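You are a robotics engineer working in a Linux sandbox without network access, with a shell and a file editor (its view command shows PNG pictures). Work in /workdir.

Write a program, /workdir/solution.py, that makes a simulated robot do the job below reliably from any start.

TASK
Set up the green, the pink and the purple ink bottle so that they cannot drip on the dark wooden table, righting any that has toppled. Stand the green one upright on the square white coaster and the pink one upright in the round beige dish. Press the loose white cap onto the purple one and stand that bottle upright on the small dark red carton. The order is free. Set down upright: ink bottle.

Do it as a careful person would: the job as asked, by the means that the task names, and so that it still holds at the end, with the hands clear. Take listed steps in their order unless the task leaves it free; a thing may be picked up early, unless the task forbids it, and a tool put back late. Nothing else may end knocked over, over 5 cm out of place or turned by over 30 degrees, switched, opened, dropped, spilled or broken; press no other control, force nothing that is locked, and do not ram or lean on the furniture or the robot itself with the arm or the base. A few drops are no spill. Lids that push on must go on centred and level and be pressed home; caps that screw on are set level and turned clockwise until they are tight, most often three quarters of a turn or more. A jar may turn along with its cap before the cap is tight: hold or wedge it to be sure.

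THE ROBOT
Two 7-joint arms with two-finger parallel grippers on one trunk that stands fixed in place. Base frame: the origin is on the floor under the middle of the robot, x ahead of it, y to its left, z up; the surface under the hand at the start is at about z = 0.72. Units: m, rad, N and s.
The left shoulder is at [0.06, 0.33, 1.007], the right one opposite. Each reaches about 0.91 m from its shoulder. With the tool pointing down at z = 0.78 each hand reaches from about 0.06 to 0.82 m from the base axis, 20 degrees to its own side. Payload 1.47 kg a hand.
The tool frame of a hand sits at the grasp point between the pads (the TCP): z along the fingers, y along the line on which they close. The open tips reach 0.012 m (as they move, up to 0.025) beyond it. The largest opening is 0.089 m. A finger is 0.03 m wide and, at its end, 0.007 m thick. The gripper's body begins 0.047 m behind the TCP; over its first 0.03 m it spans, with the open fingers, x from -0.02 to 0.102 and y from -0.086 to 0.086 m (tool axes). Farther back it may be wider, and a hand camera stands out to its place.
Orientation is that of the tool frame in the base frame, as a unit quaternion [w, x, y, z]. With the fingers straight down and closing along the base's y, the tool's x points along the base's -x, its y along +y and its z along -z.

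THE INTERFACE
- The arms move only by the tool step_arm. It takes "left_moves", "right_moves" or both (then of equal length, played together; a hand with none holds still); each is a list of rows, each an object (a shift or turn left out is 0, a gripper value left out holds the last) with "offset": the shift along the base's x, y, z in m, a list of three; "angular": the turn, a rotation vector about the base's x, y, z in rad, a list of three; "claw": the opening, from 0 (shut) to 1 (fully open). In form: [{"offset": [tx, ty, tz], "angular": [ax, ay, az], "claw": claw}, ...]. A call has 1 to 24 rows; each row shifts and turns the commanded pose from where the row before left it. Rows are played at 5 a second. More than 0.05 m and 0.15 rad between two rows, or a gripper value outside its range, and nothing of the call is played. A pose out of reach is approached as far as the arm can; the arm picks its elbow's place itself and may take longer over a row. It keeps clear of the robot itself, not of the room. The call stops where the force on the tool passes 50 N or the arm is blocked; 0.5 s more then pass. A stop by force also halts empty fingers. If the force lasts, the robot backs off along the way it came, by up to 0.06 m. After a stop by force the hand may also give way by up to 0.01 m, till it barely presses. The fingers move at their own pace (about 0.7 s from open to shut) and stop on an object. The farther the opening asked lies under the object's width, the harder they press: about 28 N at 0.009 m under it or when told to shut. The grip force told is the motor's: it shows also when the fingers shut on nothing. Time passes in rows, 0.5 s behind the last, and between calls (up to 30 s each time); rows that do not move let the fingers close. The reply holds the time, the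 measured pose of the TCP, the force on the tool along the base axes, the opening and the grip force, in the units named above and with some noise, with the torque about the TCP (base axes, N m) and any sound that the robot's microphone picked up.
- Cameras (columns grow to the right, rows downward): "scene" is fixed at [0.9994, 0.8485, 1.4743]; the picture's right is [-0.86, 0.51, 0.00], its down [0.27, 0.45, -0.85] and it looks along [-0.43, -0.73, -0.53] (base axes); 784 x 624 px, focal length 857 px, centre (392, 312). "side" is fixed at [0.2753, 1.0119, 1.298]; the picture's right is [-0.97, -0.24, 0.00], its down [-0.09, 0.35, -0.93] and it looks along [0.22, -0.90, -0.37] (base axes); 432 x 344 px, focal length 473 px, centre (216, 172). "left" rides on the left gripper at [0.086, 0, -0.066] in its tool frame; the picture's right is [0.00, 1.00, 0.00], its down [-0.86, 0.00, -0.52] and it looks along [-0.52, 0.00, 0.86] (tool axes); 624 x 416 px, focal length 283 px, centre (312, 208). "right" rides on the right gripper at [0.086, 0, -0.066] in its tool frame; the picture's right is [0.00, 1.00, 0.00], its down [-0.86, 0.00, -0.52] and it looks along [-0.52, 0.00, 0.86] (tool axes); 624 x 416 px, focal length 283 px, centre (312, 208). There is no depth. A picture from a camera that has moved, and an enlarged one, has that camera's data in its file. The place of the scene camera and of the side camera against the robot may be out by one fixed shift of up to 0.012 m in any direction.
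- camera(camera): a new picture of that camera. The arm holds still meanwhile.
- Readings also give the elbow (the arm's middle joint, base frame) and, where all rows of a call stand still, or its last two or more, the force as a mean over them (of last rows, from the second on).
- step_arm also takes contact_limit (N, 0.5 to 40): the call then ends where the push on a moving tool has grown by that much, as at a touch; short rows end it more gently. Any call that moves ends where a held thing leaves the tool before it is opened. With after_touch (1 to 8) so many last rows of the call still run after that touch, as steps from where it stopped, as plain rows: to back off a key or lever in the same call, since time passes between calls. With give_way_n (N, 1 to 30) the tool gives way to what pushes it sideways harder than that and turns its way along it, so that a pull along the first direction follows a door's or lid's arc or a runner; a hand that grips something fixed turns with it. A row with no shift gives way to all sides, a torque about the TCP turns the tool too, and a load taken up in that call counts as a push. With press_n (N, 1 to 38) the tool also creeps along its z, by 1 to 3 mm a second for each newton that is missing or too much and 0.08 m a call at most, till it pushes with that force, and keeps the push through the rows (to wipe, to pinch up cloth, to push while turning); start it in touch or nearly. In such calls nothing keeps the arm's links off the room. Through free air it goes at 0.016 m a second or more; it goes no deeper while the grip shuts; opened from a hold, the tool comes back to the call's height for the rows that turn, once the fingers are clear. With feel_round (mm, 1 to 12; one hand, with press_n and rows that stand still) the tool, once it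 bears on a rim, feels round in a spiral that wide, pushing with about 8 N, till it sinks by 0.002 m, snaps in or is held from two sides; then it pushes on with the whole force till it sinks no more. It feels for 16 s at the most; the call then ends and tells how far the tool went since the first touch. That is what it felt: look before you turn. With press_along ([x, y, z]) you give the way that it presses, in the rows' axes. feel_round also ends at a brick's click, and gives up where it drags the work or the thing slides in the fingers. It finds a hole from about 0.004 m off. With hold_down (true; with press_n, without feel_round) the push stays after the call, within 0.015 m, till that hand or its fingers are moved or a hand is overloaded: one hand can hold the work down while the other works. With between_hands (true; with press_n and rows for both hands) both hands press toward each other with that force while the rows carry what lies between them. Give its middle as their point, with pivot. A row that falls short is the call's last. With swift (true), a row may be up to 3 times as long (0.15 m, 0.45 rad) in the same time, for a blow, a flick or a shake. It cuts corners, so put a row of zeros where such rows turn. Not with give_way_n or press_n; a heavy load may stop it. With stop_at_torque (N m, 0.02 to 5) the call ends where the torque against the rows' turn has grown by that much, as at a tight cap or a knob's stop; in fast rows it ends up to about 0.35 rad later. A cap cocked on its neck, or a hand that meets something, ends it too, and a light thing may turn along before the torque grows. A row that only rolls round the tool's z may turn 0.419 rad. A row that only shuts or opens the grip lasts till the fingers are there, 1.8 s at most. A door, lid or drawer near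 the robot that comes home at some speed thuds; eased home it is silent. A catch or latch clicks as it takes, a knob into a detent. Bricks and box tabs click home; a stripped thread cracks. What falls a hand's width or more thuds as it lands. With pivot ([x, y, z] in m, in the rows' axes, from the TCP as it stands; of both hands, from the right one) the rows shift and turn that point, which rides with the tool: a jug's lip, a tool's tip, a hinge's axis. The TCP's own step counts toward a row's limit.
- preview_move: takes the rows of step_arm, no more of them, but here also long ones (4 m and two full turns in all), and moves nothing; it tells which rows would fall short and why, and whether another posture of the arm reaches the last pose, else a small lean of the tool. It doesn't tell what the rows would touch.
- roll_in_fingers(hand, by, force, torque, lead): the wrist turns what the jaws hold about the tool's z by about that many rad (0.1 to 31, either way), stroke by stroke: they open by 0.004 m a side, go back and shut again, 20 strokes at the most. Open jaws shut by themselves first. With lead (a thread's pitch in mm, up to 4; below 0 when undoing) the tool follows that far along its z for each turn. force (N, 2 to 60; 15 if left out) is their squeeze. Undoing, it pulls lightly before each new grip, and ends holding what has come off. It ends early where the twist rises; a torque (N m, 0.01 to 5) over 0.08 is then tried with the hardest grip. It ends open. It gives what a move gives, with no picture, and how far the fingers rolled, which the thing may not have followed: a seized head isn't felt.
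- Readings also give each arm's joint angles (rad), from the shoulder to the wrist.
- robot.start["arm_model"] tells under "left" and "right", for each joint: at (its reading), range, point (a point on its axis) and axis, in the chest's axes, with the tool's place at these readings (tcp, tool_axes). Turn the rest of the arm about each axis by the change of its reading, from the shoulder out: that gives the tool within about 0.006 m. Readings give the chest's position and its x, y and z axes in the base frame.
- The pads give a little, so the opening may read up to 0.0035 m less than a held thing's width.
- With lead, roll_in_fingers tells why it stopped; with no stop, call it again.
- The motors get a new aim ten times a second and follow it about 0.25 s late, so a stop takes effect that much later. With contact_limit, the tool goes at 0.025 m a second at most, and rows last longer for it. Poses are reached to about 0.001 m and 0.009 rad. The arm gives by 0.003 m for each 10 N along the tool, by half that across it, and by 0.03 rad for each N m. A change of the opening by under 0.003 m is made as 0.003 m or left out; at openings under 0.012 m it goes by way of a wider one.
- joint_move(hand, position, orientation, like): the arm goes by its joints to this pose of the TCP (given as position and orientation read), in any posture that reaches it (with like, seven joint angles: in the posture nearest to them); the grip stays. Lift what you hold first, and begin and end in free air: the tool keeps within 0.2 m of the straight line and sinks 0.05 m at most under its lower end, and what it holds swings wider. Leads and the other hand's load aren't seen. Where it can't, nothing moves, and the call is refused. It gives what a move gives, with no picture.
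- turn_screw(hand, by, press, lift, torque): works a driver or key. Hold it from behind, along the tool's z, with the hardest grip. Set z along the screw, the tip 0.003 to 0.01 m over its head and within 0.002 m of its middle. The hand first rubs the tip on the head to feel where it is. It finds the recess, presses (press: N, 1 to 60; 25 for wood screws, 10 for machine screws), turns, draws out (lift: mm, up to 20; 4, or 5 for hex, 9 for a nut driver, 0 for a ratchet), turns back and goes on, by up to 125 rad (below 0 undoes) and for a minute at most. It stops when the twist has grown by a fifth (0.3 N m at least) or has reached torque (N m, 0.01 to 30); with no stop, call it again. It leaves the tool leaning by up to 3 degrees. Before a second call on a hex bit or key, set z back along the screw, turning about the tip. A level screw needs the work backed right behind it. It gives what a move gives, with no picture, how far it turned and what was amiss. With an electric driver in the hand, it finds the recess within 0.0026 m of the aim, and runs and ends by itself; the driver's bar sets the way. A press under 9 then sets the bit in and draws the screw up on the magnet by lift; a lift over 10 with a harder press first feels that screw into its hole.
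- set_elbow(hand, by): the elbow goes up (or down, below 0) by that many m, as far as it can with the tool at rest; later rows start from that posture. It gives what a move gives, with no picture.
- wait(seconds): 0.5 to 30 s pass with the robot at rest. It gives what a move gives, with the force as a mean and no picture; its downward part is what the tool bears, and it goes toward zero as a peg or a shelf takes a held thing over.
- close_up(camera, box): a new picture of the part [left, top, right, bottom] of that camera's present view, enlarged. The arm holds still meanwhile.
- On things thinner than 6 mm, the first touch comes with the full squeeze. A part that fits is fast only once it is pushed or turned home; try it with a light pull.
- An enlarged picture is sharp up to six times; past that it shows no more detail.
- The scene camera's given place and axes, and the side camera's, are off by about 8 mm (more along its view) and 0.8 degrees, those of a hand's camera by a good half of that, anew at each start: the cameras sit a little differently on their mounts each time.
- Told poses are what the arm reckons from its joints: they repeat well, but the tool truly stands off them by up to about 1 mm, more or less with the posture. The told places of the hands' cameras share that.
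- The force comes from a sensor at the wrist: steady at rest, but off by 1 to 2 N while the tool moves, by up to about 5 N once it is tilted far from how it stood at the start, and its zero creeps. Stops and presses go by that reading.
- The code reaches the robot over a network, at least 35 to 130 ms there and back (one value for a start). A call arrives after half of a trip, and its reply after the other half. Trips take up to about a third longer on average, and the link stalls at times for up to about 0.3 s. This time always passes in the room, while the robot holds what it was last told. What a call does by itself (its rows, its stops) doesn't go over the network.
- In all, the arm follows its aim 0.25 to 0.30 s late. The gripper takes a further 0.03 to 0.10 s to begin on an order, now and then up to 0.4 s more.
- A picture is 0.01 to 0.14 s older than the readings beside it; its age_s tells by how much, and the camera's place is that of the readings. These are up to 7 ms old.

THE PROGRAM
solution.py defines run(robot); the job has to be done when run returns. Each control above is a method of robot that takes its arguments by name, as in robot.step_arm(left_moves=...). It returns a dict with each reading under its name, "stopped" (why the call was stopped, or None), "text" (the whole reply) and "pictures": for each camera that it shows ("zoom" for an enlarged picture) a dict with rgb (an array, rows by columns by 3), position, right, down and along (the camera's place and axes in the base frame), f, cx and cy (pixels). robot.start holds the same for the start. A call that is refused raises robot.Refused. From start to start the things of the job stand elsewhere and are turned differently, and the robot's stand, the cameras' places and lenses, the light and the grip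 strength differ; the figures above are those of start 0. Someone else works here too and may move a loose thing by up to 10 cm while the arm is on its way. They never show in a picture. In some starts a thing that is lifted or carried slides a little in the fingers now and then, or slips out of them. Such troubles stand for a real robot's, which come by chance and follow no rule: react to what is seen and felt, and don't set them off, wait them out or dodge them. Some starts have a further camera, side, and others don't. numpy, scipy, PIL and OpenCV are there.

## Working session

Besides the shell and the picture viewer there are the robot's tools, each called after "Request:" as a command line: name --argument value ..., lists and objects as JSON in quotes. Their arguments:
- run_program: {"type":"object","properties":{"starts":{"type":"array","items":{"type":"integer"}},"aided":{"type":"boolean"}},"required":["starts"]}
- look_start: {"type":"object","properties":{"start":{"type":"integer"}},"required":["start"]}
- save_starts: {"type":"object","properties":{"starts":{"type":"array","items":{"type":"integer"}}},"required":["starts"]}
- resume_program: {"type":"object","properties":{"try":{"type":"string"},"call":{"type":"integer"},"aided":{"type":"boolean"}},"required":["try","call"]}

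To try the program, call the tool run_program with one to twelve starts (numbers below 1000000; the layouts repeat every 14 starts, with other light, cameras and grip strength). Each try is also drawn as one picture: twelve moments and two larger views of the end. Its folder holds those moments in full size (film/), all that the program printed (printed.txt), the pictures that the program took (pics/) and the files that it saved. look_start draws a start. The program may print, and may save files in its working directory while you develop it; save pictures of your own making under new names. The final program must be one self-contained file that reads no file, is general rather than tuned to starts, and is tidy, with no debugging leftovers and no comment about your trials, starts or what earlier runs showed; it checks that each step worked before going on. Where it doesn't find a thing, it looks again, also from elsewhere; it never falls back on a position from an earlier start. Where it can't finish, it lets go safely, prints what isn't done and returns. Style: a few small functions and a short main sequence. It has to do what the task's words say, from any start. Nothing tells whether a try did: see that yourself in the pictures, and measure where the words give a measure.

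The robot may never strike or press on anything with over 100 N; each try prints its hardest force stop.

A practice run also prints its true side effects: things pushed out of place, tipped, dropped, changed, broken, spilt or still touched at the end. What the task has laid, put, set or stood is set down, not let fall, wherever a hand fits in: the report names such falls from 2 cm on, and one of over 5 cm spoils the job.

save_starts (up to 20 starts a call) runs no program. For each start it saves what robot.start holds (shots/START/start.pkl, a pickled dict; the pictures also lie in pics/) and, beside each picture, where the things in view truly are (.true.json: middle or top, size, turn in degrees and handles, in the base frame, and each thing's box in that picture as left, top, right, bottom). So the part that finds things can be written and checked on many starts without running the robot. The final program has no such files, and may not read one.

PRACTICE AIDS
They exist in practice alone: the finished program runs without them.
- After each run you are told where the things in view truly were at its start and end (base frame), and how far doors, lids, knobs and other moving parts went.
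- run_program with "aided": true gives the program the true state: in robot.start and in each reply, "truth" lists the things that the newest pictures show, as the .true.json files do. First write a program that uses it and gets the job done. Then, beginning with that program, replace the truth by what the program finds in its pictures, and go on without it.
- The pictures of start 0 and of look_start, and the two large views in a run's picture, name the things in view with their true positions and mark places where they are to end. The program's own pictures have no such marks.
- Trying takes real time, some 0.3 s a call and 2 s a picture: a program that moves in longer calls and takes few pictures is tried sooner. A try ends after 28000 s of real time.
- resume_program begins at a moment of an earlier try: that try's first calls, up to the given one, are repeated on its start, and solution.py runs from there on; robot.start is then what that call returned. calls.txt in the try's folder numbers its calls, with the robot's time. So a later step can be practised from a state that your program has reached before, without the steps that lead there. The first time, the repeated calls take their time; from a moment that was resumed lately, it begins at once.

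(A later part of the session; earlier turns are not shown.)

View /workdir/dev/m0.png

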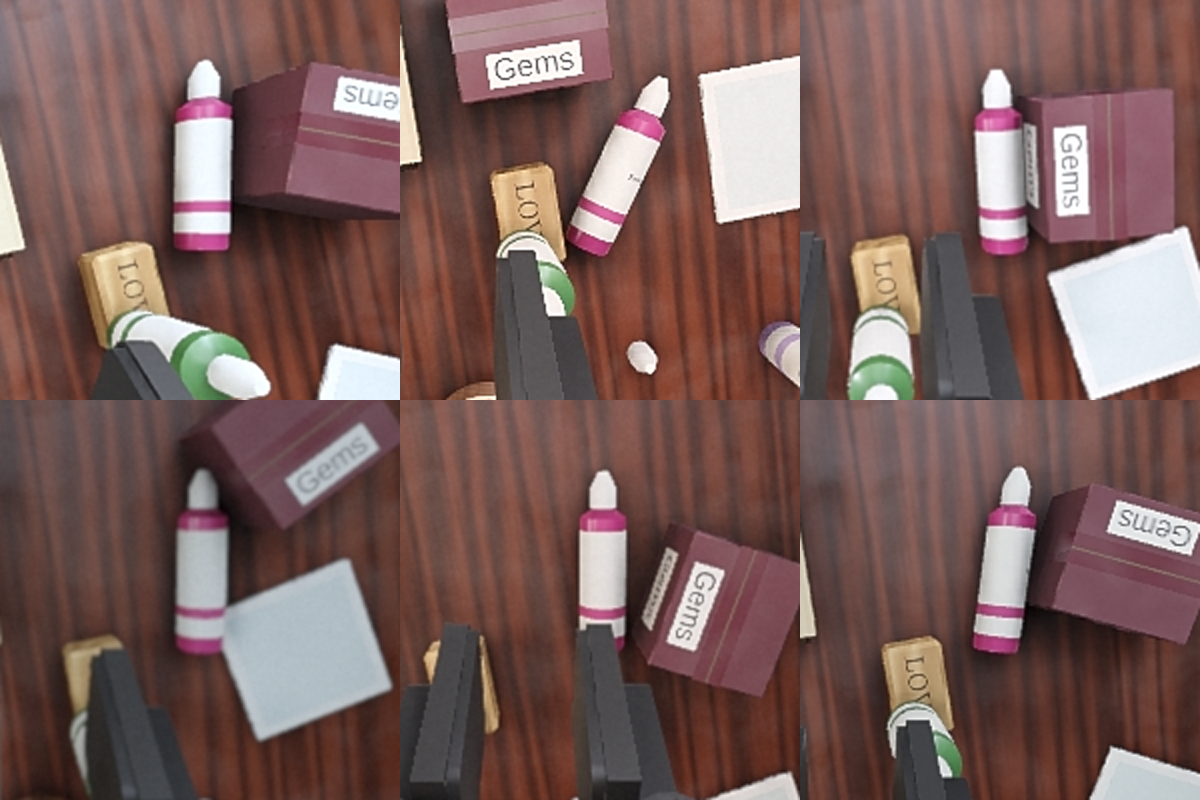

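```bash
cd /workdir/dev && cat p1_see.py
```

```text
"""Stands three ink bottles on their coaster, dish and carton, and caps the purple one.

The robot surveys the table with both hand cameras, calibrates them against each other, fits
coloured models of the things to the pictures and plans collision-free grasps. It looks again
before every grasp and every set-down, and surveys anew whenever something is not as expected.
"""
import itertools
from dataclasses import dataclass, replace

import cv2
import numpy as np
from scipy import ndimage
from scipy.optimize import least_squares
from scipy.spatial.transform import Rotation

X, Y, Z = np.eye(3)
SIGN = {"left": 1, "right": -1}
OTHER = {"left": "right", "right": "left"}
RANDOM = np.random.default_rng(0)


class Trouble(Exception):
    """A step did not work out: make things safe, look again and plan anew."""


def unit(v):
    return v / np.linalg.norm(v, axis=-1, keepdims=True)


def turn(rotvec):
    return Rotation.from_rotvec(rotvec).as_matrix()


def rotvec(matrix):
    return Rotation.from_matrix(matrix).as_rotvec()


def heading(angle):
    return np.array([np.cos(angle), np.sin(angle), 0.0])


def along(axis, start=Z):
    """The least rotation that takes start to this axis."""
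    return Rotation.align_vectors(axis, start)[0].as_matrix()


# ---------------------------------------------------------------- shapes

# Ranges of hue (degrees), chroma and lightness, in log colour against the camera's white.
COLOURS = {
    "table": ((-29, 2), (0.13, 0.9), (-3.0, -0.35)),
    "green": ((-165, -95), (0.17, 3.0), (-3.0, 1.0)),
    "pink": ((18, 46), (0.42, 3.0), (-1.8, 1.0)),
    "purple": ((33, 95), (0.07, 0.42), (-0.95, 1.0)),
    "red": ((2, 34), (0.17, 0.66), (-3.0, -0.25)),
    "beige": ((-51, -25), (0.11, 0.5), (-0.85, 1.0)),
    "white": ((-999, 999), (-1.0, 0.11), (-0.75, 1.0)),
}
COLOUR = {name: i for i, name in enumerate(COLOURS)}


@dataclass
class Shape:
    """Surface samples (z up from the middle of the base) with area vectors and colours."""
    points: np.ndarray
    areas: np.ndarray
    colours: np.ndarray
    radius: float
    height: float

    def __getitem__(self, pick):
        return replace(self, points=self.points[pick], areas=self.areas[pick], colours=self.colours[pick])


def lattice(area, spacing):
    i = np.arange(int(area / spacing ** 2) + 12) + 0.5
    return i / len(i), i * 0.6180339887 % 1


def lathe(profile, spacing):
    """A body of revolution; each (height, radius, colour) ends a band of that colour."""
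    parts = []
    for (h0, r0, _), (h1, r1, colour) in zip([(0, 0, None)] + profile, profile):
        s, t = lattice(np.pi * (r0 + r1) * np.hypot(h1 - h0, r1 - r0), spacing)
        r, cos, sin = r0 + s * (r1 - r0), np.cos(2 * np.pi * t), np.sin(2 * np.pi * t)
        normals = np.c_[(h1 - h0) * cos, (h1 - h0) * sin, np.full(len(s), r0 - r1)]
        parts.append((np.c_[r * cos, r * sin, h0 + s * (h1 - h0)],
                      normals * (2 * np.pi * r / len(s))[:, None], np.full(len(s), COLOUR[colour])))
    return Shape(*map(np.concatenate, zip(*parts)), max(r for _, r, _ in profile), profile[-1][0])


def block(size, colour, spacing):
    parts = []
    for normal in (X, -X, Y, -Y, Z):
        u, v = np.roll(normal, 1) * size, np.roll(normal, 2) * size
        area = np.linalg.norm(np.cross(u, v))
        s, t = lattice(area, spacing)
        points = (normal + Z) * size / 2 + np.outer(s - 0.5, u) + np.outer(t - 0.5, v)
        parts.append((points, np.tile(normal * area / len(s), (len(s), 1)), np.full(len(s), COLOUR[colour])))
    return Shape(*map(np.concatenate, zip(*parts)), min(size[:2]) / 2, size[2])


def cap_profile(h):
    return [(h, 0.0075, "white"), (h + 0.0135, 0.0075, "white"),
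            (h + 0.022, 0.0023, "white"), (h + 0.022, 0, "white")]


def bottle(colour, r, h, capped):
    profile = [(0, r, colour), (0.009, r, colour), (0.23 * h, r, "white"), (0.31 * h, r, colour),
               (h - 0.0152, r, "white"), (h - 0.0072, r, colour)]
    top = [(h - 0.0018, 0.0075, colour), (h, 0.0075, colour)] + cap_profile(h)[1:]
    return lathe(profile + (top if capped else [(h, 0.0055, colour), (h, 0, colour)]), 0.0028)


SHAPES = {
    "green": bottle("green", 0.0155, 0.08, True),
    "pink": bottle("pink", 0.0135, 0.09, True),
    "purple": bottle("purple", 0.0135, 0.09, False),
    "coaster": block(np.array([0.095, 0.095, 0.004]), "white", 0.003),
    "dish": lathe([(0, 0.034, "beige"), (0.036, 0.047, "beige"), (0.036, 0, "beige")], 0.004),
    "carton": block(np.array([0.08, 0.07, 0.06]), "red", 0.0045),
    "cap": lathe(cap_profile(0), 0.0012),
}
CAPPED_PURPLE = bottle("purple", 0.0135, 0.09, True)
PLACES = {"green": "coaster", "pink": "dish", "purple": "carton"}


@dataclass
class Thing:
    name: str
    shape: Shape
    p: np.ndarray
    R: np.ndarray

    @property
    def axis(self):
        return self.R[:, 2]

    @property
    def upright(self):
        return self.axis[2] > np.cos(0.14)

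    @property
    def middle(self):
        return self.at(self.shape.height / 2)

    @property
    def points(self):
        return self.p + self.shape.points @ self.R.T

    def at(self, height):
        return self.p + height * self.axis

    def carried(self, p, R):
        """From the frame of a tool with this pose into the base frame."""
        return replace(self, p=p + R @ self.p, R=R @ self.R)

    def gripped(self, p, R):
        """Into the frame of a tool with this pose, centred between its fingers."""
        middle, axis = (self.middle - p) @ R * [1, 0, 1], unit(self.axis @ R * [1, 0, 1])
        return replace(self, p=middle - axis * self.shape.height / 2, R=turn(Y * np.arctan2(axis[0], axis[2])))


# ---------------------------------------------------------------- seeing

def white_of(rgb):
    pixels = rgb[::3, ::3].reshape(-1, 3) + 1.0
    pixels = pixels[(pixels.max(1) < 250) & (pixels.max(1) < 1.35 * pixels.min(1))]
    return np.median(pixels[pixels.min(1) >= np.percentile(pixels.min(1), 75)], axis=0)


class View:
    """A picture, its camera's pose, and for each colour how well each pixel agrees (-1 to 1)."""

    def __init__(self, camera, picture):
        self.camera, self.rgb, self.f = camera, picture["rgb"], picture["f"]
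        self.centre = np.array([picture["cx"], picture["cy"]])
        self.p = np.array(picture["position"], float)
        self.R = np.column_stack([picture["right"], picture["down"], picture["along"]])

    def develop(self, mount, white):
        self.p, self.R = self.p + self.R @ mount[:3], self.R @ turn(mount[3:])
        log = np.log((cv2.GaussianBlur(self.rgb.astype(np.float32), (0, 0), 0.8) + 8) / np.float32(white + 8))
        a, b = log[..., 0] - log[..., 1], log[..., 2] - log[..., 1]
        values = np.degrees(np.arctan2(b, a)), np.hypot(a, b), log.mean(2)
        maps = [np.min([np.minimum(v - low, high - v) / soft
                        for v, (low, high), soft in zip(values, ranges, (6, 0.04, 0.2))], axis=0)
                for ranges in COLOURS.values()]
        maps = np.clip(np.dstack(maps), -1, 1)
        maps = np.maximum(maps, -0.3 - 0.7 * np.maximum(maps[..., :1], 0))  # bare table speaks most against
        self.maps = np.pad(maps, ((1, 1), (1, 1), (0, 0))).astype(np.float32)
        return self

    def project(self, points):
        local = (points - self.p) @ self.R
        return local[..., :2] / np.maximum(local[..., 2:], 1e-3) * self.f + self.centre

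    def pixels(self, points):
        """Indices into maps; what is out of the picture lands on their empty border."""
        uv = self.project(points) + 1
        rows, columns, _ = self.maps.shape
        return np.clip(uv[..., 1], 0, rows - 1).astype(int), np.clip(uv[..., 0], 0, columns - 1).astype(int)

    def read(self, shape, p, R, colours=None):
        """For a batch of poses: each sample's apparent area and its pixel's agreement."""
        points = p[:, None] + shape.points @ R.transpose(0, 2, 1)
        eye = np.einsum("kij,ki->kj", R, self.p - p)
        facing = eye @ shape.areas.T - (shape.areas * shape.points).sum(1)
        range2 = (eye ** 2).sum(1)[:, None] - 2 * eye @ shape.points.T + (shape.points ** 2).sum(1)
        colours = shape.colours if colours is None else colours
        return np.maximum(facing, 0) / range2 ** 1.5, self.maps[(*self.pixels(points), colours)]


def features(view, table):
    """SIFT features of the picture as seen from straight above, with their rays."""
    lens = np.array([[view.f, 0, view.centre[0] - 0.5], [0, view.f, view.centre[1] - 0.5], [0, 0, 1]])
    warp = lens @ view.R.T @ np.column_stack([Y / 1000, X / 1000, [0.35, -0.45, table + 0.015] - view.p])
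    grey = cv2.warpPerspective(cv2.cvtColor(view.rgb, cv2.COLOR_RGB2GRAY), warp, (900, 750),
                               flags=cv2.WARP_INVERSE_MAP | cv2.INTER_CUBIC)
    sift = cv2.SIFT_create(contrastThreshold=0.012, enable_precise_upscale=True)
    keys, codes = sift.detectAndCompute(grey, None)
    return unit(np.array([(*k.pt, 1) for k in keys]).reshape(-1, 3) @ (np.linalg.inv(lens) @ warp).T), codes


def calibrate(views, table):
    """How each camera truly sits on its mount (shift, turn), and the table's true height."""
    found = [features(view, table) for view in views]
    pairs = [(i, j, found[i][0][a.queryIdx], found[j][0][a.trainIdx])
             for i, j in itertools.combinations(range(len(views)), 2) if min(len(found[i][0]), len(found[j][0])) > 2
             for a, b in cv2.BFMatcher().knnMatch(found[i][1], found[j][1], k=2) if a.distance < 0.8 * b.distance]
    first, second, rays1, rays2 = map(np.array, zip(*pairs))
    cameras = ["left", "right", "scene"]
    owner = [cameras.index(view.camera) for view in views]
    told_p, told_R = np.array([view.p for view in views]), np.array([view.R for view in views])
    prior = np.repeat([0.004, 0.008] * 2 + [0.012, 0.015] + [0.0002, 0.0004] * len(views), 3)

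    def meet(x, use):
        """How far the paired rays miss each other, and at what height."""
        mounts = x.reshape(-1, 6)[owner] + x.reshape(-1, 6)[3:]
        p, R = told_p + np.einsum("nij,nj->ni", told_R, mounts[:, :3]), told_R @ turn(mounts[:, 3:])
        a = np.einsum("nij,nj->ni", R[first[use]], rays1[use])
        b = np.einsum("nij,nj->ni", R[second[use]], rays2[use])
        base, normal = p[second[use]] - p[first[use]], np.cross(a, b)
        reach = (np.cross(base, b) * normal).sum(1) / (normal ** 2).sum(1)
        return (base * unit(normal)).sum(1), p[first[use], 2] + reach * a[:, 2]

    x = np.zeros(len(prior))
    for gate in (0.03, 0.005, 0.002):
        miss, height = meet(x, slice(None))
        use = (abs(miss) < gate) & (height > table - 0.04) & (height < table + 0.18)
        x = least_squares(lambda x: np.r_[meet(x, use)[0] * 4 / gate, x / prior], x,
                          loss="soft_l1", x_scale=prior, ftol=1e-5).x
    height = meet(x, use)[1]
    for window in (0.012, 0.006, 0.003):
        table = np.median(height[abs(height - table) < window])
    return dict(zip(cameras, x.reshape(-1, 6))), table


def agreement(shape, p, R, views):
    """For a batch of poses: how well the least agreeing colour shows, averaged over the views."""
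    groups = (shape.colours[:, None] == np.unique(shape.colours)).astype(float)
    readings = (view.read(shape, p, R) for view in views)
    return np.mean([(area * (agrees > 0)) @ groups / (area @ groups + 1e-12) for area, agrees in readings], axis=0).min(1)


def shows(thing, views):
    return any(agreement(thing.shape, thing.p[None], thing.R[None], [view])[0] > 0.35 for view in views)


def fit(thing, views, shifts, turns=(), rounds=10):
    """Moves the thing by mixes of these shifts and turns until it best matches the views."""
    basis = np.array([(*s, 0, 0, 0) for s in shifts] + [(0, 0, 0, *t) for t in turns])
    weights = [np.sum((view.p - thing.middle) ** 2) for view in views]

    def poses(mixes):
        R = turn(mixes @ basis[:, 3:])
        return thing.middle + mixes @ basis[:, :3] + R @ (thing.p - thing.middle), R @ thing.R

    mean, spread = np.zeros(len(basis)), np.eye(len(basis))
    for _ in range(rounds):
        tries = mean + RANDOM.normal(size=(20 * len(basis), len(basis))) @ np.linalg.cholesky(spread).T
        p, R = poses(tries)
        scores = sum(w * np.prod(view.read(thing.shape, p, R), axis=0).sum(1) for view, w in zip(views, weights))
        best = tries[np.argsort(-scores)[:len(tries) // 4]]
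        spread = 0.75 * (best - mean).T @ (best - mean) / len(best) + 0.1 * spread
        mean = best.mean(0)
    return Thing(thing.name, thing.shape, *poses(mean))


def settle(thing, views, table, reach):
    """Fits a thing that is at rest, within about this reach of where it is supposed."""
    if thing.name in ("coaster", "dish", "carton"):
        return fit(thing, views, [X * reach, Y * reach], [Z * reach * 30] * (thing.name != "dish"))
    sideways = thing.R.T[:2] * min(reach / thing.shape.height * 3, 0.3)
    thing = fit(thing, views, np.eye(3) * reach, sideways)
    if thing.axis[2] > (0.8 if thing.name == "cap" else 0.98):
        thing = replace(thing, p=thing.middle - Z * thing.shape.height / 2, R=np.eye(3))
        if abs(thing.p[2] - table) < 0.0025:
            return fit(replace(thing, p=np.r_[thing.p[:2], table]), views, [X * 0.001, Y * 0.001], rounds=6)
        return fit(thing, views, np.eye(3) * 0.001, rounds=6)
    return thing


def halo(thing, views):
    """How much the thing's own colour goes on beyond its outline (0 to 1)."""
    shares = []
    for view in views:
        outline = view.project(thing.points)
        outline = outline[cv2.convexHull(np.float32(outline), returnPoints=False)[:, 0]]
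        outline = outline + unit(outline - outline.mean(0)) * view.f * 0.007 / np.linalg.norm(thing.p - view.p)
        ring = np.linspace(outline, np.roll(outline, 1, 0), 4, endpoint=False).reshape(-1, 2)
        u, v = np.clip(ring + 1, 0, np.array(view.maps.shape[1::-1]) - 1).astype(int).T
        shares += list(view.maps[v, u, np.bincount(thing.shape.colours).argmax()])
    return np.mean([s > 0 for s in shares if s] or [1])


def merit(thing, views):
    """How believable it is that the thing rests here."""
    propped = 0.15 < abs(thing.axis[2]) < 0.95
    blending = halo(thing, views) * (0.3 if thing.name in PLACES else 1)
    return agreement(thing.shape, thing.p[None], thing.R[None], views)[0] - blending - 0.05 * propped


CELL = 0.005


def grid(table):
    return np.stack(np.meshgrid(np.arange(0.3, 0.97, CELL), np.arange(-0.45, 0.45, CELL),
                                table + np.arange(0.5, 34) * CELL, indexing="ij"), axis=-1)


def guesses(name, shape, volume, cells):
    """Batches of poses that would explain the strongest blobs of the thing's colour."""
    blob, angles = volume[..., shape.colours[0]], np.arange(0, 2 * np.pi, 0.2)
    lying = [[along(heading(a) * np.cos(rise) + Z * np.sin(rise)) for a in angles] for rise in (0, 0.35, -0.35, 0.7)]
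    if name in PLACES:
        blob, stances = ndimage.gaussian_filter(blob, 0.8), [[np.eye(3)]] + lying
        anchors = shape.points[shape.colours == shape.colours[0], 2].max() * np.array([0.05, 0.27, 0.85, 0.92, 1])
    else:
        layer, size = int(shape.height * 0.45 / CELL), shape.radius / CELL / 2
        blob, cells = blob[:, :, layer:layer + 1], cells[:, :, layer:layer + 1]
        blob = ndimage.gaussian_filter(blob, size) - 0.7 * ndimage.gaussian_filter(blob, 2.5 * size)
        stances, anchors = np.split(turn(np.outer(angles / 2, Z)), 4) + lying[:name == "cap"], [(layer + 0.5) * CELL]
    peaks = np.argwhere(blob == ndimage.maximum_filter(blob, 5))
    for peak, turns in itertools.product(peaks[np.argsort(-blob[tuple(peaks.T)])[:6]], stances):
        poses = [(cells[tuple(peak)] - h * R[:, 2], R) for h in anchors for R in turns]
        yield map(np.array, zip(*poses))


def find(name, shape, views, volume, cells, table, known):
    candidates = []
    for p, R in guesses(name, shape, volume, cells):
        best = agreement(shape[::4], p, R, views).argmax()
        thing = Thing(name, shape[::3], p[best], R[best])
        if all(np.linalg.norm(other.points - thing.middle, axis=1).min() > 0.009 for other in known if name == "cap"):
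            candidates.append(thing)
    candidates.sort(key=lambda thing: -merit(thing, views))
    thing = max((settle(t, views, table, 0.005) for t in candidates[:4]), key=lambda t: merit(t, views))
    return settle(replace(thing, shape=shape), views, table, 0.0015)


def vacated(thing, views):
    """Whether bare table shows where the thing was."""
    bare = own = 0
    for view in views:
        area, agrees = view.read(thing.shape, thing.p[None], thing.R[None])
        table = view.read(thing.shape, thing.p[None], thing.R[None], COLOUR["table"])[1]
        bare += area[table > 0.5].sum() / area.sum()
        own += area[agrees > 0].sum() / area.sum()
    return bare > max(0.3, 0.5 * own)


def registered(views, thing):
    """The views that show this thing well, each shifted to show it exactly at its place."""
    for view in views:
        seen = fit(thing, [view], view.R.T[:2] * 0.0012)
        if shows(seen, [view]):
            view.p = view.p + thing.p - seen.p
            yield view


def carve(views, cells, things):
    """Surface points of whatever else stands on the table, and the middle of its freest patch."""
    table = np.array([view.maps[(*view.pixels(cells), COLOUR["table"])] for view in views])
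    seen, through = (table != 0).sum(0), (table > 0.9).sum(0)
    bare = ndimage.binary_opening((table[..., 0] > 0).sum(0) >= np.maximum(3, seen[..., 0] / 2), np.ones((3, 3)))
    if not bare.any():
        raise Trouble("the table is not in view")
    top, known = np.zeros((2, *bare.shape), np.uint8)
    cv2.fillConvexPoly(top, cv2.convexHull(np.int32(np.argwhere(bare)[:, ::-1])), 1)
    for thing in things:
        footprint = np.int32(np.round((thing.points - cells[0, 0, 0])[:, 1::-1] / CELL))
        cv2.fillConvexPoly(known, cv2.convexHull(footprint), 1)
    solid = (through == 0) & (seen >= 3) & ~ndimage.binary_dilation(known, iterations=2)[..., None]
    solid[..., 0] &= top > 0
    for k in range(1, solid.shape[2]):  # only what rises from the table, with little overhang
        solid[..., k] &= ndimage.maximum_filter(solid[..., k - 1], 3 if k % 6 == 1 else 1)
    room = ndimage.distance_transform_edt(top & ~solid.any(2) & (known == 0)) * (cells[:, :, 0, 0] < 0.6)
    free = cells[(*np.unravel_index(room.argmax(), room.shape), 0)] - Z * CELL / 2
    return cells[solid & ~ndimage.binary_erosion(solid)], free
```

```bash
cd /workdir/dev && sed -n 1,330p p2_act.py
```

```text
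# ---------------------------------------------------------------- hands

FINGER_TIP = 0.025
FULL_OPENING = 0.089
REST_POSTURE = [0.3, -0.5, 0, 1.9, 0, 0.6, 0]
# The left hand's survey: x, y, height over the table, heading, lean. It rests at the last one.
VIEWPOINTS = np.array([(0.50, 0.07, 0.31, -0.09, 0.58), (0.72, 0.08, 0.27, -0.17, 0.38),
                       (0.66, 0.28, 0.28, -1.48, 0.91), (0.44, 0.28, 0.31, -0.61, 0.87)])


def leaning(yaw, lean):
    """The tool's axes when it leans from straight down towards a heading, the camera on top."""
    return turn(np.multiply.outer(yaw, Z)) @ turn(-Y * lean) @ np.diag([1.0, -1, -1])


def hand_boxes(opening, held=None):
    """Low and high corners of boxes round the hand's +y half and its load, in the tool's frame."""
    w = opening / 2
    boxes = [((-0.015, w, 0.012), (0.015, w + 0.007, FINGER_TIP)),
             ((-0.015, w, -0.016), (0.015, w + 0.013, 0.012)),
             ((-0.016, w, -0.033), (0.016, w + 0.026, -0.016)),
             ((-0.02, w, -0.047), (0.02, w + 0.044, -0.033)),
             ((-0.027, -1, -0.09), (0.027, max(0.051, w + 0.05), -0.047)),
             ((-0.04, -1, -0.16), (0.04, 0.052, -0.09)),
             ((-0.052, -1, -0.3), (0.052, 0.052, -0.16)),
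             ((0, -1, -0.13), (0.103, 0.013, -0.049))]
    if held:
        r = held.shape.radius
        boxes += [(held.at(h) - r, held.at(h) + r) for h in np.linspace(r, held.shape.height - r, 5)]
    return np.array(boxes)


def corners(boxes):
    picks = itertools.product((0, 1), (-1, 1), (0, 1))
    return np.concatenate([np.c_[boxes[:, i, 0], side * boxes[:, 1, 1], boxes[:, k, 2]] for i, side, k in picks])


def clearance(p, R, boxes, obstacles):
    """The gap between the boxes and the points, up to 0.03 m; below zero where they overlap."""
    local = (obstacles - p) @ R
    local[:, 1] = abs(local[:, 1])
    local = local[((local > boxes[:, 0].min(0) - 0.03) & (local < boxes[:, 1].max(0) + 0.03)).all(1), None]
    return np.maximum(boxes[:, 0] - local, local - boxes[:, 1]).max(2).min(initial=0.03)


def tool_pose(grip, p, axis, near):
    """The tool's pose, turned least from near, that puts the gripped thing's base and axis here."""
    R = along(axis, near @ grip.axis) @ near
    return p - R @ grip.p, R


def kept_above(floor, p, R, opening):
    """How far back along its axis the tool must stay for its fingertips to clear the floor."""
    lowest = p[..., 2] + (R[..., 2, :] @ corners(hand_boxes(opening)[:1]).T).min(-1)
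    return np.maximum(floor + 0.002 - lowest, 0) / np.maximum(-R[..., 2, 2], 0.01)


class Hand:
    def __init__(self, robot, name, readings):
        self.robot, self.name, self.readings = robot, name, readings
        self.sign = SIGN[name]
        self.shoulder = np.array([0.06, 0.33 * self.sign, 1.007])
        self.held = None  # the thing in the fingers, in the tool's frame
        self.engaged = None  # the opening that frees the fingers, while they are round a thing

    @property
    def pose(self):
        w, x, y, z = self.readings[self.name + "_orientation"]
        return np.array(self.readings[self.name + "_position"]), Rotation.from_quat([x, y, z, w]).as_matrix()

    @property
    def width(self):
        return self.readings[self.name + "_gripper_width"]

    @property
    def load(self):
        return self.held.carried(*self.pose)

    def viewpoint(self, spot, table):
        x, y, height, yaw, lean = spot
        return np.array([x, self.sign * y, table + height]), leaning(self.sign * yaw, lean)

    def strain(self, p, R):
        """How near these poses come to the end of the arm's reach and of the wrist's twist."""
        wrist = p - 0.247 * R[:, :, 2] - self.shoulder
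        reach = np.hypot(np.hypot(wrist[:, 0], wrist[:, 1]) - 0.076, wrist[:, 2])
        easy = leaning(np.arctan2(wrist[:, 1], wrist[:, 0]), 0.6)
        twist = np.linalg.norm(rotvec(R @ easy.transpose(0, 2, 1)), axis=1)
        return np.exp((reach - 0.625) / 0.01) + 0.15 * twist ** 2 + np.exp((twist - 2.3) / 0.1)

    def path(self, start, end, step=0.045):
        """Poses from start to end; the wrist turns by way of its middle range."""
        middle = leaning(-0.4 * self.sign, 0.6)
        a, b = (np.r_[p, rotvec(R @ middle.T)] for p, R in (start, end))
        count = max(np.linalg.norm(b[:3] - a[:3]), np.linalg.norm(b[3:] - a[3:]) / 3) / step
        steps = np.linspace(a, b, int(count) + 2)
        return steps[:, :3], turn(steps[:, 3:]) @ middle

    def rows(self, start, end, step):
        p, R = self.path(start, end, step)
        return [{"offset": shift.tolist(), "angular": twist.tolist()}
                for shift, twist in zip(np.diff(p, axis=0), rotvec(R[1:] @ R[:-1].transpose(0, 2, 1)))]

    def reaches(self, poses):
        rows = [row for a, b in zip([self.pose] + poses, poses) for row in self.rows(a, b, 0.25)]
        try:
            reply = self.robot.preview_move(**{self.name + "_moves": rows})
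        except self.robot.Refused:
            return False
        return self.name + " hand would fall short" not in reply

    def check_load(self):
        if self.held and self.width < 2 * self.held.shape.radius - 0.0045:
            name, self.held = self.held.name, None
            raise Trouble(f"the {name} left the fingers")

    def play(self, rows, **options):
        reply = self.robot.step_arm(**{self.name + "_moves": rows}, **options)
        self.readings.update(reply)
        self.check_load()
        return reply

    def move(self, p, R=None, opening=None, **options):
        R = self.pose[1] if R is None else R
        rows = self.rows(self.pose, (p, R), 0.03 if self.held else 0.045)
        if opening is not None:
            rows[0]["claw"] = opening / FULL_OPENING
        for i in range(0, len(rows), 24):
            stopped = self.play(rows[i:i + 24], **options)["stopped"]
            if stopped:
                raise Trouble(f"the {self.name} hand was stopped: {stopped}")
        if np.linalg.norm(self.pose[0] - p) > 0.008 or np.linalg.norm(rotvec(R @ self.pose[1].T)) > 0.06:
            raise Trouble(f"the {self.name} hand fell short")

    def move_exactly(self, p, R, **options):
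        self.move(p, R, **options)
        for _ in range(3):
            error = p - self.pose[0]
            if np.linalg.norm(error) > 0.0006:
                self.play([{"offset": (0.6 * error).tolist()}, {}])

    def touch_down(self, most):
        """Sinks gently until the hand meets something; returns whether it did."""
        rows = [{"offset": [0, 0, -0.0012]}] * min(24, int(most / 0.0012))
        return bool(self.play(rows, contact_limit=2)["stopped"])

    def set_fingers(self, opening):
        self.play([{"claw": opening / FULL_OPENING}])

    def grip(self, thing):
        diameter = 2 * thing.shape.radius
        self.set_fingers(diameter - 0.008)
        if not -0.004 < self.width - diameter < 0.002:
            raise Trouble(f"the fingers did not close on the {thing.name}")
        self.held = thing.gripped(*self.pose)

    def let_go(self):
        self.held = None
        self.set_fingers(self.engaged)
        p, R = self.pose
        self.engaged = None
        self.move(p - 0.065 * R[:, 2])

    def rest(self, table):
        """Rises and goes to the last viewpoint, in an easy posture of the arm."""
        p, R = self.viewpoint(VIEWPOINTS[-1], table)
        here = self.pose[0]
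        if np.linalg.norm(here - p) < 0.01:
            return
        if here[2] < p[2]:
            inward = unit((self.shoulder - here) * [1, 1, 0]) * 0.2 * (p[2] - here[2])
            self.move(np.r_[here[:2], p[2]] + inward)
        try:
            self.readings.update(self.robot.joint_move(
                hand=self.name, position=p.tolist(), like=REST_POSTURE,
                orientation=np.roll(Rotation.from_matrix(R).as_quat(), 1).tolist()))
        except self.robot.Refused:
            self.move(p, R)


# ---------------------------------------------------------------- planning

def grip_of(thing, angle, height, depth=0.007):
    """The thing in the tool's frame, held at this height, its axis this many degrees off the wrist."""
    R = turn(Y * np.radians(180 - angle))
    return replace(thing, p=Z * depth - height * R[:, 2], R=R)


def setting_grips(thing):
    """Grips with which the thing can be set down upright, each with its drawback."""
    if thing.name == "cap":
        choices = [(0, 0.007, 0), (12, 0.007, 0.3), (-12, 0.007, 0.3), (88, 0.017, 3), (-88, 0.017, 3)]
        return [(grip_of(thing, angle, height, 0.019), cost) for angle, height, cost in choices]
    top = thing.shape.height - 0.022 * (thing.shape is not SHAPES["purple"])
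    return [(grip_of(thing, side * angle, top - below), 0.2 * (angle < 20) + 5 * below)
            for side in (1, -1) for angle in (5, 20, 35, 50, 65) for below in (0.015, 0.026)]


def passing_grips(thing):
    """Grips near the base that leave the top free for the other hand."""
    return [(grip_of(thing, side * angle, height), 1 + abs(height - 0.028) * 30 + abs(angle - 100) / 100)
            for side in (1, -1) for angle in (70, 85, 100, 112, 125) for height in (0.012, 0.02, 0.028, 0.036)]


def stance(hand, grip, p, axis, obstacles, table, floor=0.0):
    """The cheapest ways for the hand to have a thing at this place: (cost, tool's p, tool's R, gap)."""
    opening = 2 * grip.shape.radius + 0.008
    boxes = hand_boxes(opening)
    R = along(axis) @ turn(np.outer(np.arange(24) * np.pi / 12, Z)) @ grip.R.T
    p = p - R @ grip.p
    back = kept_above(floor, p, R, opening)
    p = p - back[:, None] * R[:, :, 2]
    cost = hand.strain(p, R) + 20 * back
    body = (p[:, 2:] + R[:, 2] @ corners(boxes[1:]).T).min(1) - table
    ways = []
    for i in np.flatnonzero((cost < 6) & (back < 0.0175) & (body > 0.005)):
        gap = clearance(p[i], R[i], boxes, obstacles)
        ways.append((cost[i] + 3 * np.exp(-gap / 0.004) + 0.5 * np.exp(-gap / 0.012), p[i], R[i], gap))
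    return sorted(ways, key=lambda way: way[0])[:3]


def opening_for(thing, gap):
    return 2 * thing.shape.radius + 0.008 + np.clip(gap - 0.004, 0, 0.014)


@dataclass
class Plan:
    cost: float
    hand: Hand
    grip: Thing
    taking: tuple
    setting: tuple


# ---------------------------------------------------------------- the job

class Job:
    def __init__(self, robot):
        self.robot, self.readings = robot, dict(robot.start)
        self.hands = {name: Hand(robot, name, self.readings) for name in SIGN}
        self.table, self.mounts, self.whites = 0.72, None, None
        self.things, self.clutter, self.free_spot = {}, np.empty((0, 3)), None
        self.capped, self.surveys = False, 0

    # ---- looking

    def picture(self, camera):
        return View(camera, self.robot.camera(camera=camera)["pictures"][camera])

    def develop(self, views):
        return [view.develop(self.mounts[view.camera], self.whites[view.camera]) for view in views]

    def tour(self):
        """Pictures from the survey's viewpoints, a little different each time."""
        shifts = (self.surveys > 0) * RANDOM.uniform(-1, 1, (4, 5)) * [0.02, 0.02, 0, 0.15, 0.05]
        shifts[-1] = 0
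        self.surveys += 1
        free = [hand for hand in self.hands.values() if not hand.held]
        views = [self.picture(hand.name) for hand in self.hands.values() if hand.held]
        for hand in free:
            hand.rest(self.table)
        for hand in free:
            for spot in (VIEWPOINTS + shifts)[2 * (len(free) < 2):]:
                hand.move(*hand.viewpoint(spot, self.table), opening=0.02)
                views.append(self.picture(hand.name))
        return views + [self.picture("scene")]

    def survey(self):
        """Looks from all round and finds every thing that is not in a hand."""
        views = self.tour()
        if not self.mounts:
            first = [View(name, self.robot.start["pictures"][name]) for name in SIGN]
            self.mounts, self.table = calibrate(first + views, self.table)
            self.whites = {name: np.median([white_of(v.rgb) for v in views if v.camera == name], axis=0)
                           for name in self.mounts}
        views, cells = self.develop(views), grid(self.table)
        volume = sum(view.maps[view.pixels(cells)] > 0 for view in views) / len(views)
        held = [hand.held.name for hand in self.hands.values() if hand.held]
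        before, self.things = self.things, {}
        for name, shape in SHAPES.items():
            if name in held or name == "cap" and self.capped:
                continue
            if held and name in before and not vacated(before[name], views):
                self.things[name] = before[name]
                continue
            shape = CAPPED_PURPLE if name == "purple" and self.capped else shape
            thing = find(name, shape, views, volume, cells, self.table, list(self.things.values()))
            if name == "cap" and "purple" in self.things:
                thing = max(thing, self.cap_on_top(views), key=lambda cap: merit(cap, views))
            if merit(thing, views) > 0.25:
                self.things[name] = thing
        if not held:
            self.clutter, self.free_spot = carve(views, cells, self.things.values())

    def cap_on_top(self, views):
        purple = self.things["purple"]
        return fit(Thing("cap", SHAPES["cap"], purple.at(0.09), purple.R), views, purple.R.T[:2] * 0.0015)

    def check_scene(self):
        """Makes sure that nothing has been moved; returns the pictures."""
        views = self.develop([self.picture(camera) for camera in ("left", "right", "scene")])
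        for name, thing in self.things.items():
            if vacated(thing, views):
                raise Trouble(f"the {name} is not where it was")
        return views

    def look(self, point, radius):
        """Enlarged pictures of a place, after a check of the whole scene."""
        close = []
        for view in self.check_scene():
            size, centre = np.array(view.rgb.shape[1::-1]), view.project(point)
            half = radius * view.f / np.linalg.norm(point - view.p)
            if (centre > 0).all() and (centre < size).all():
                box = np.r_[np.maximum(centre - half, 0), np.minimum(centre + half, size)]
                reply = self.robot.close_up(camera=view.camera, box=[int(edge) for edge in box])
                close.append(View(view.camera, reply["pictures"]["zoom"]))
        if not close:
            raise Trouble("no camera sees the place")
        return self.develop(close)

    def refit(self, name, views):
        """Corrects a resting thing's place on the level where it is known to rest."""
        old = self.things[name]
        turns = [] if old.upright else [Z * 0.002 / old.shape.height]
        new = self.things[name] = fit(old, views, [X * 0.002, Y * 0.002], turns)
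        if np.linalg.norm(new.p - old.p) > 0.008 or not shows(new, views):
            raise Trouble(f"the {name} does not look as expected")
        return new
```

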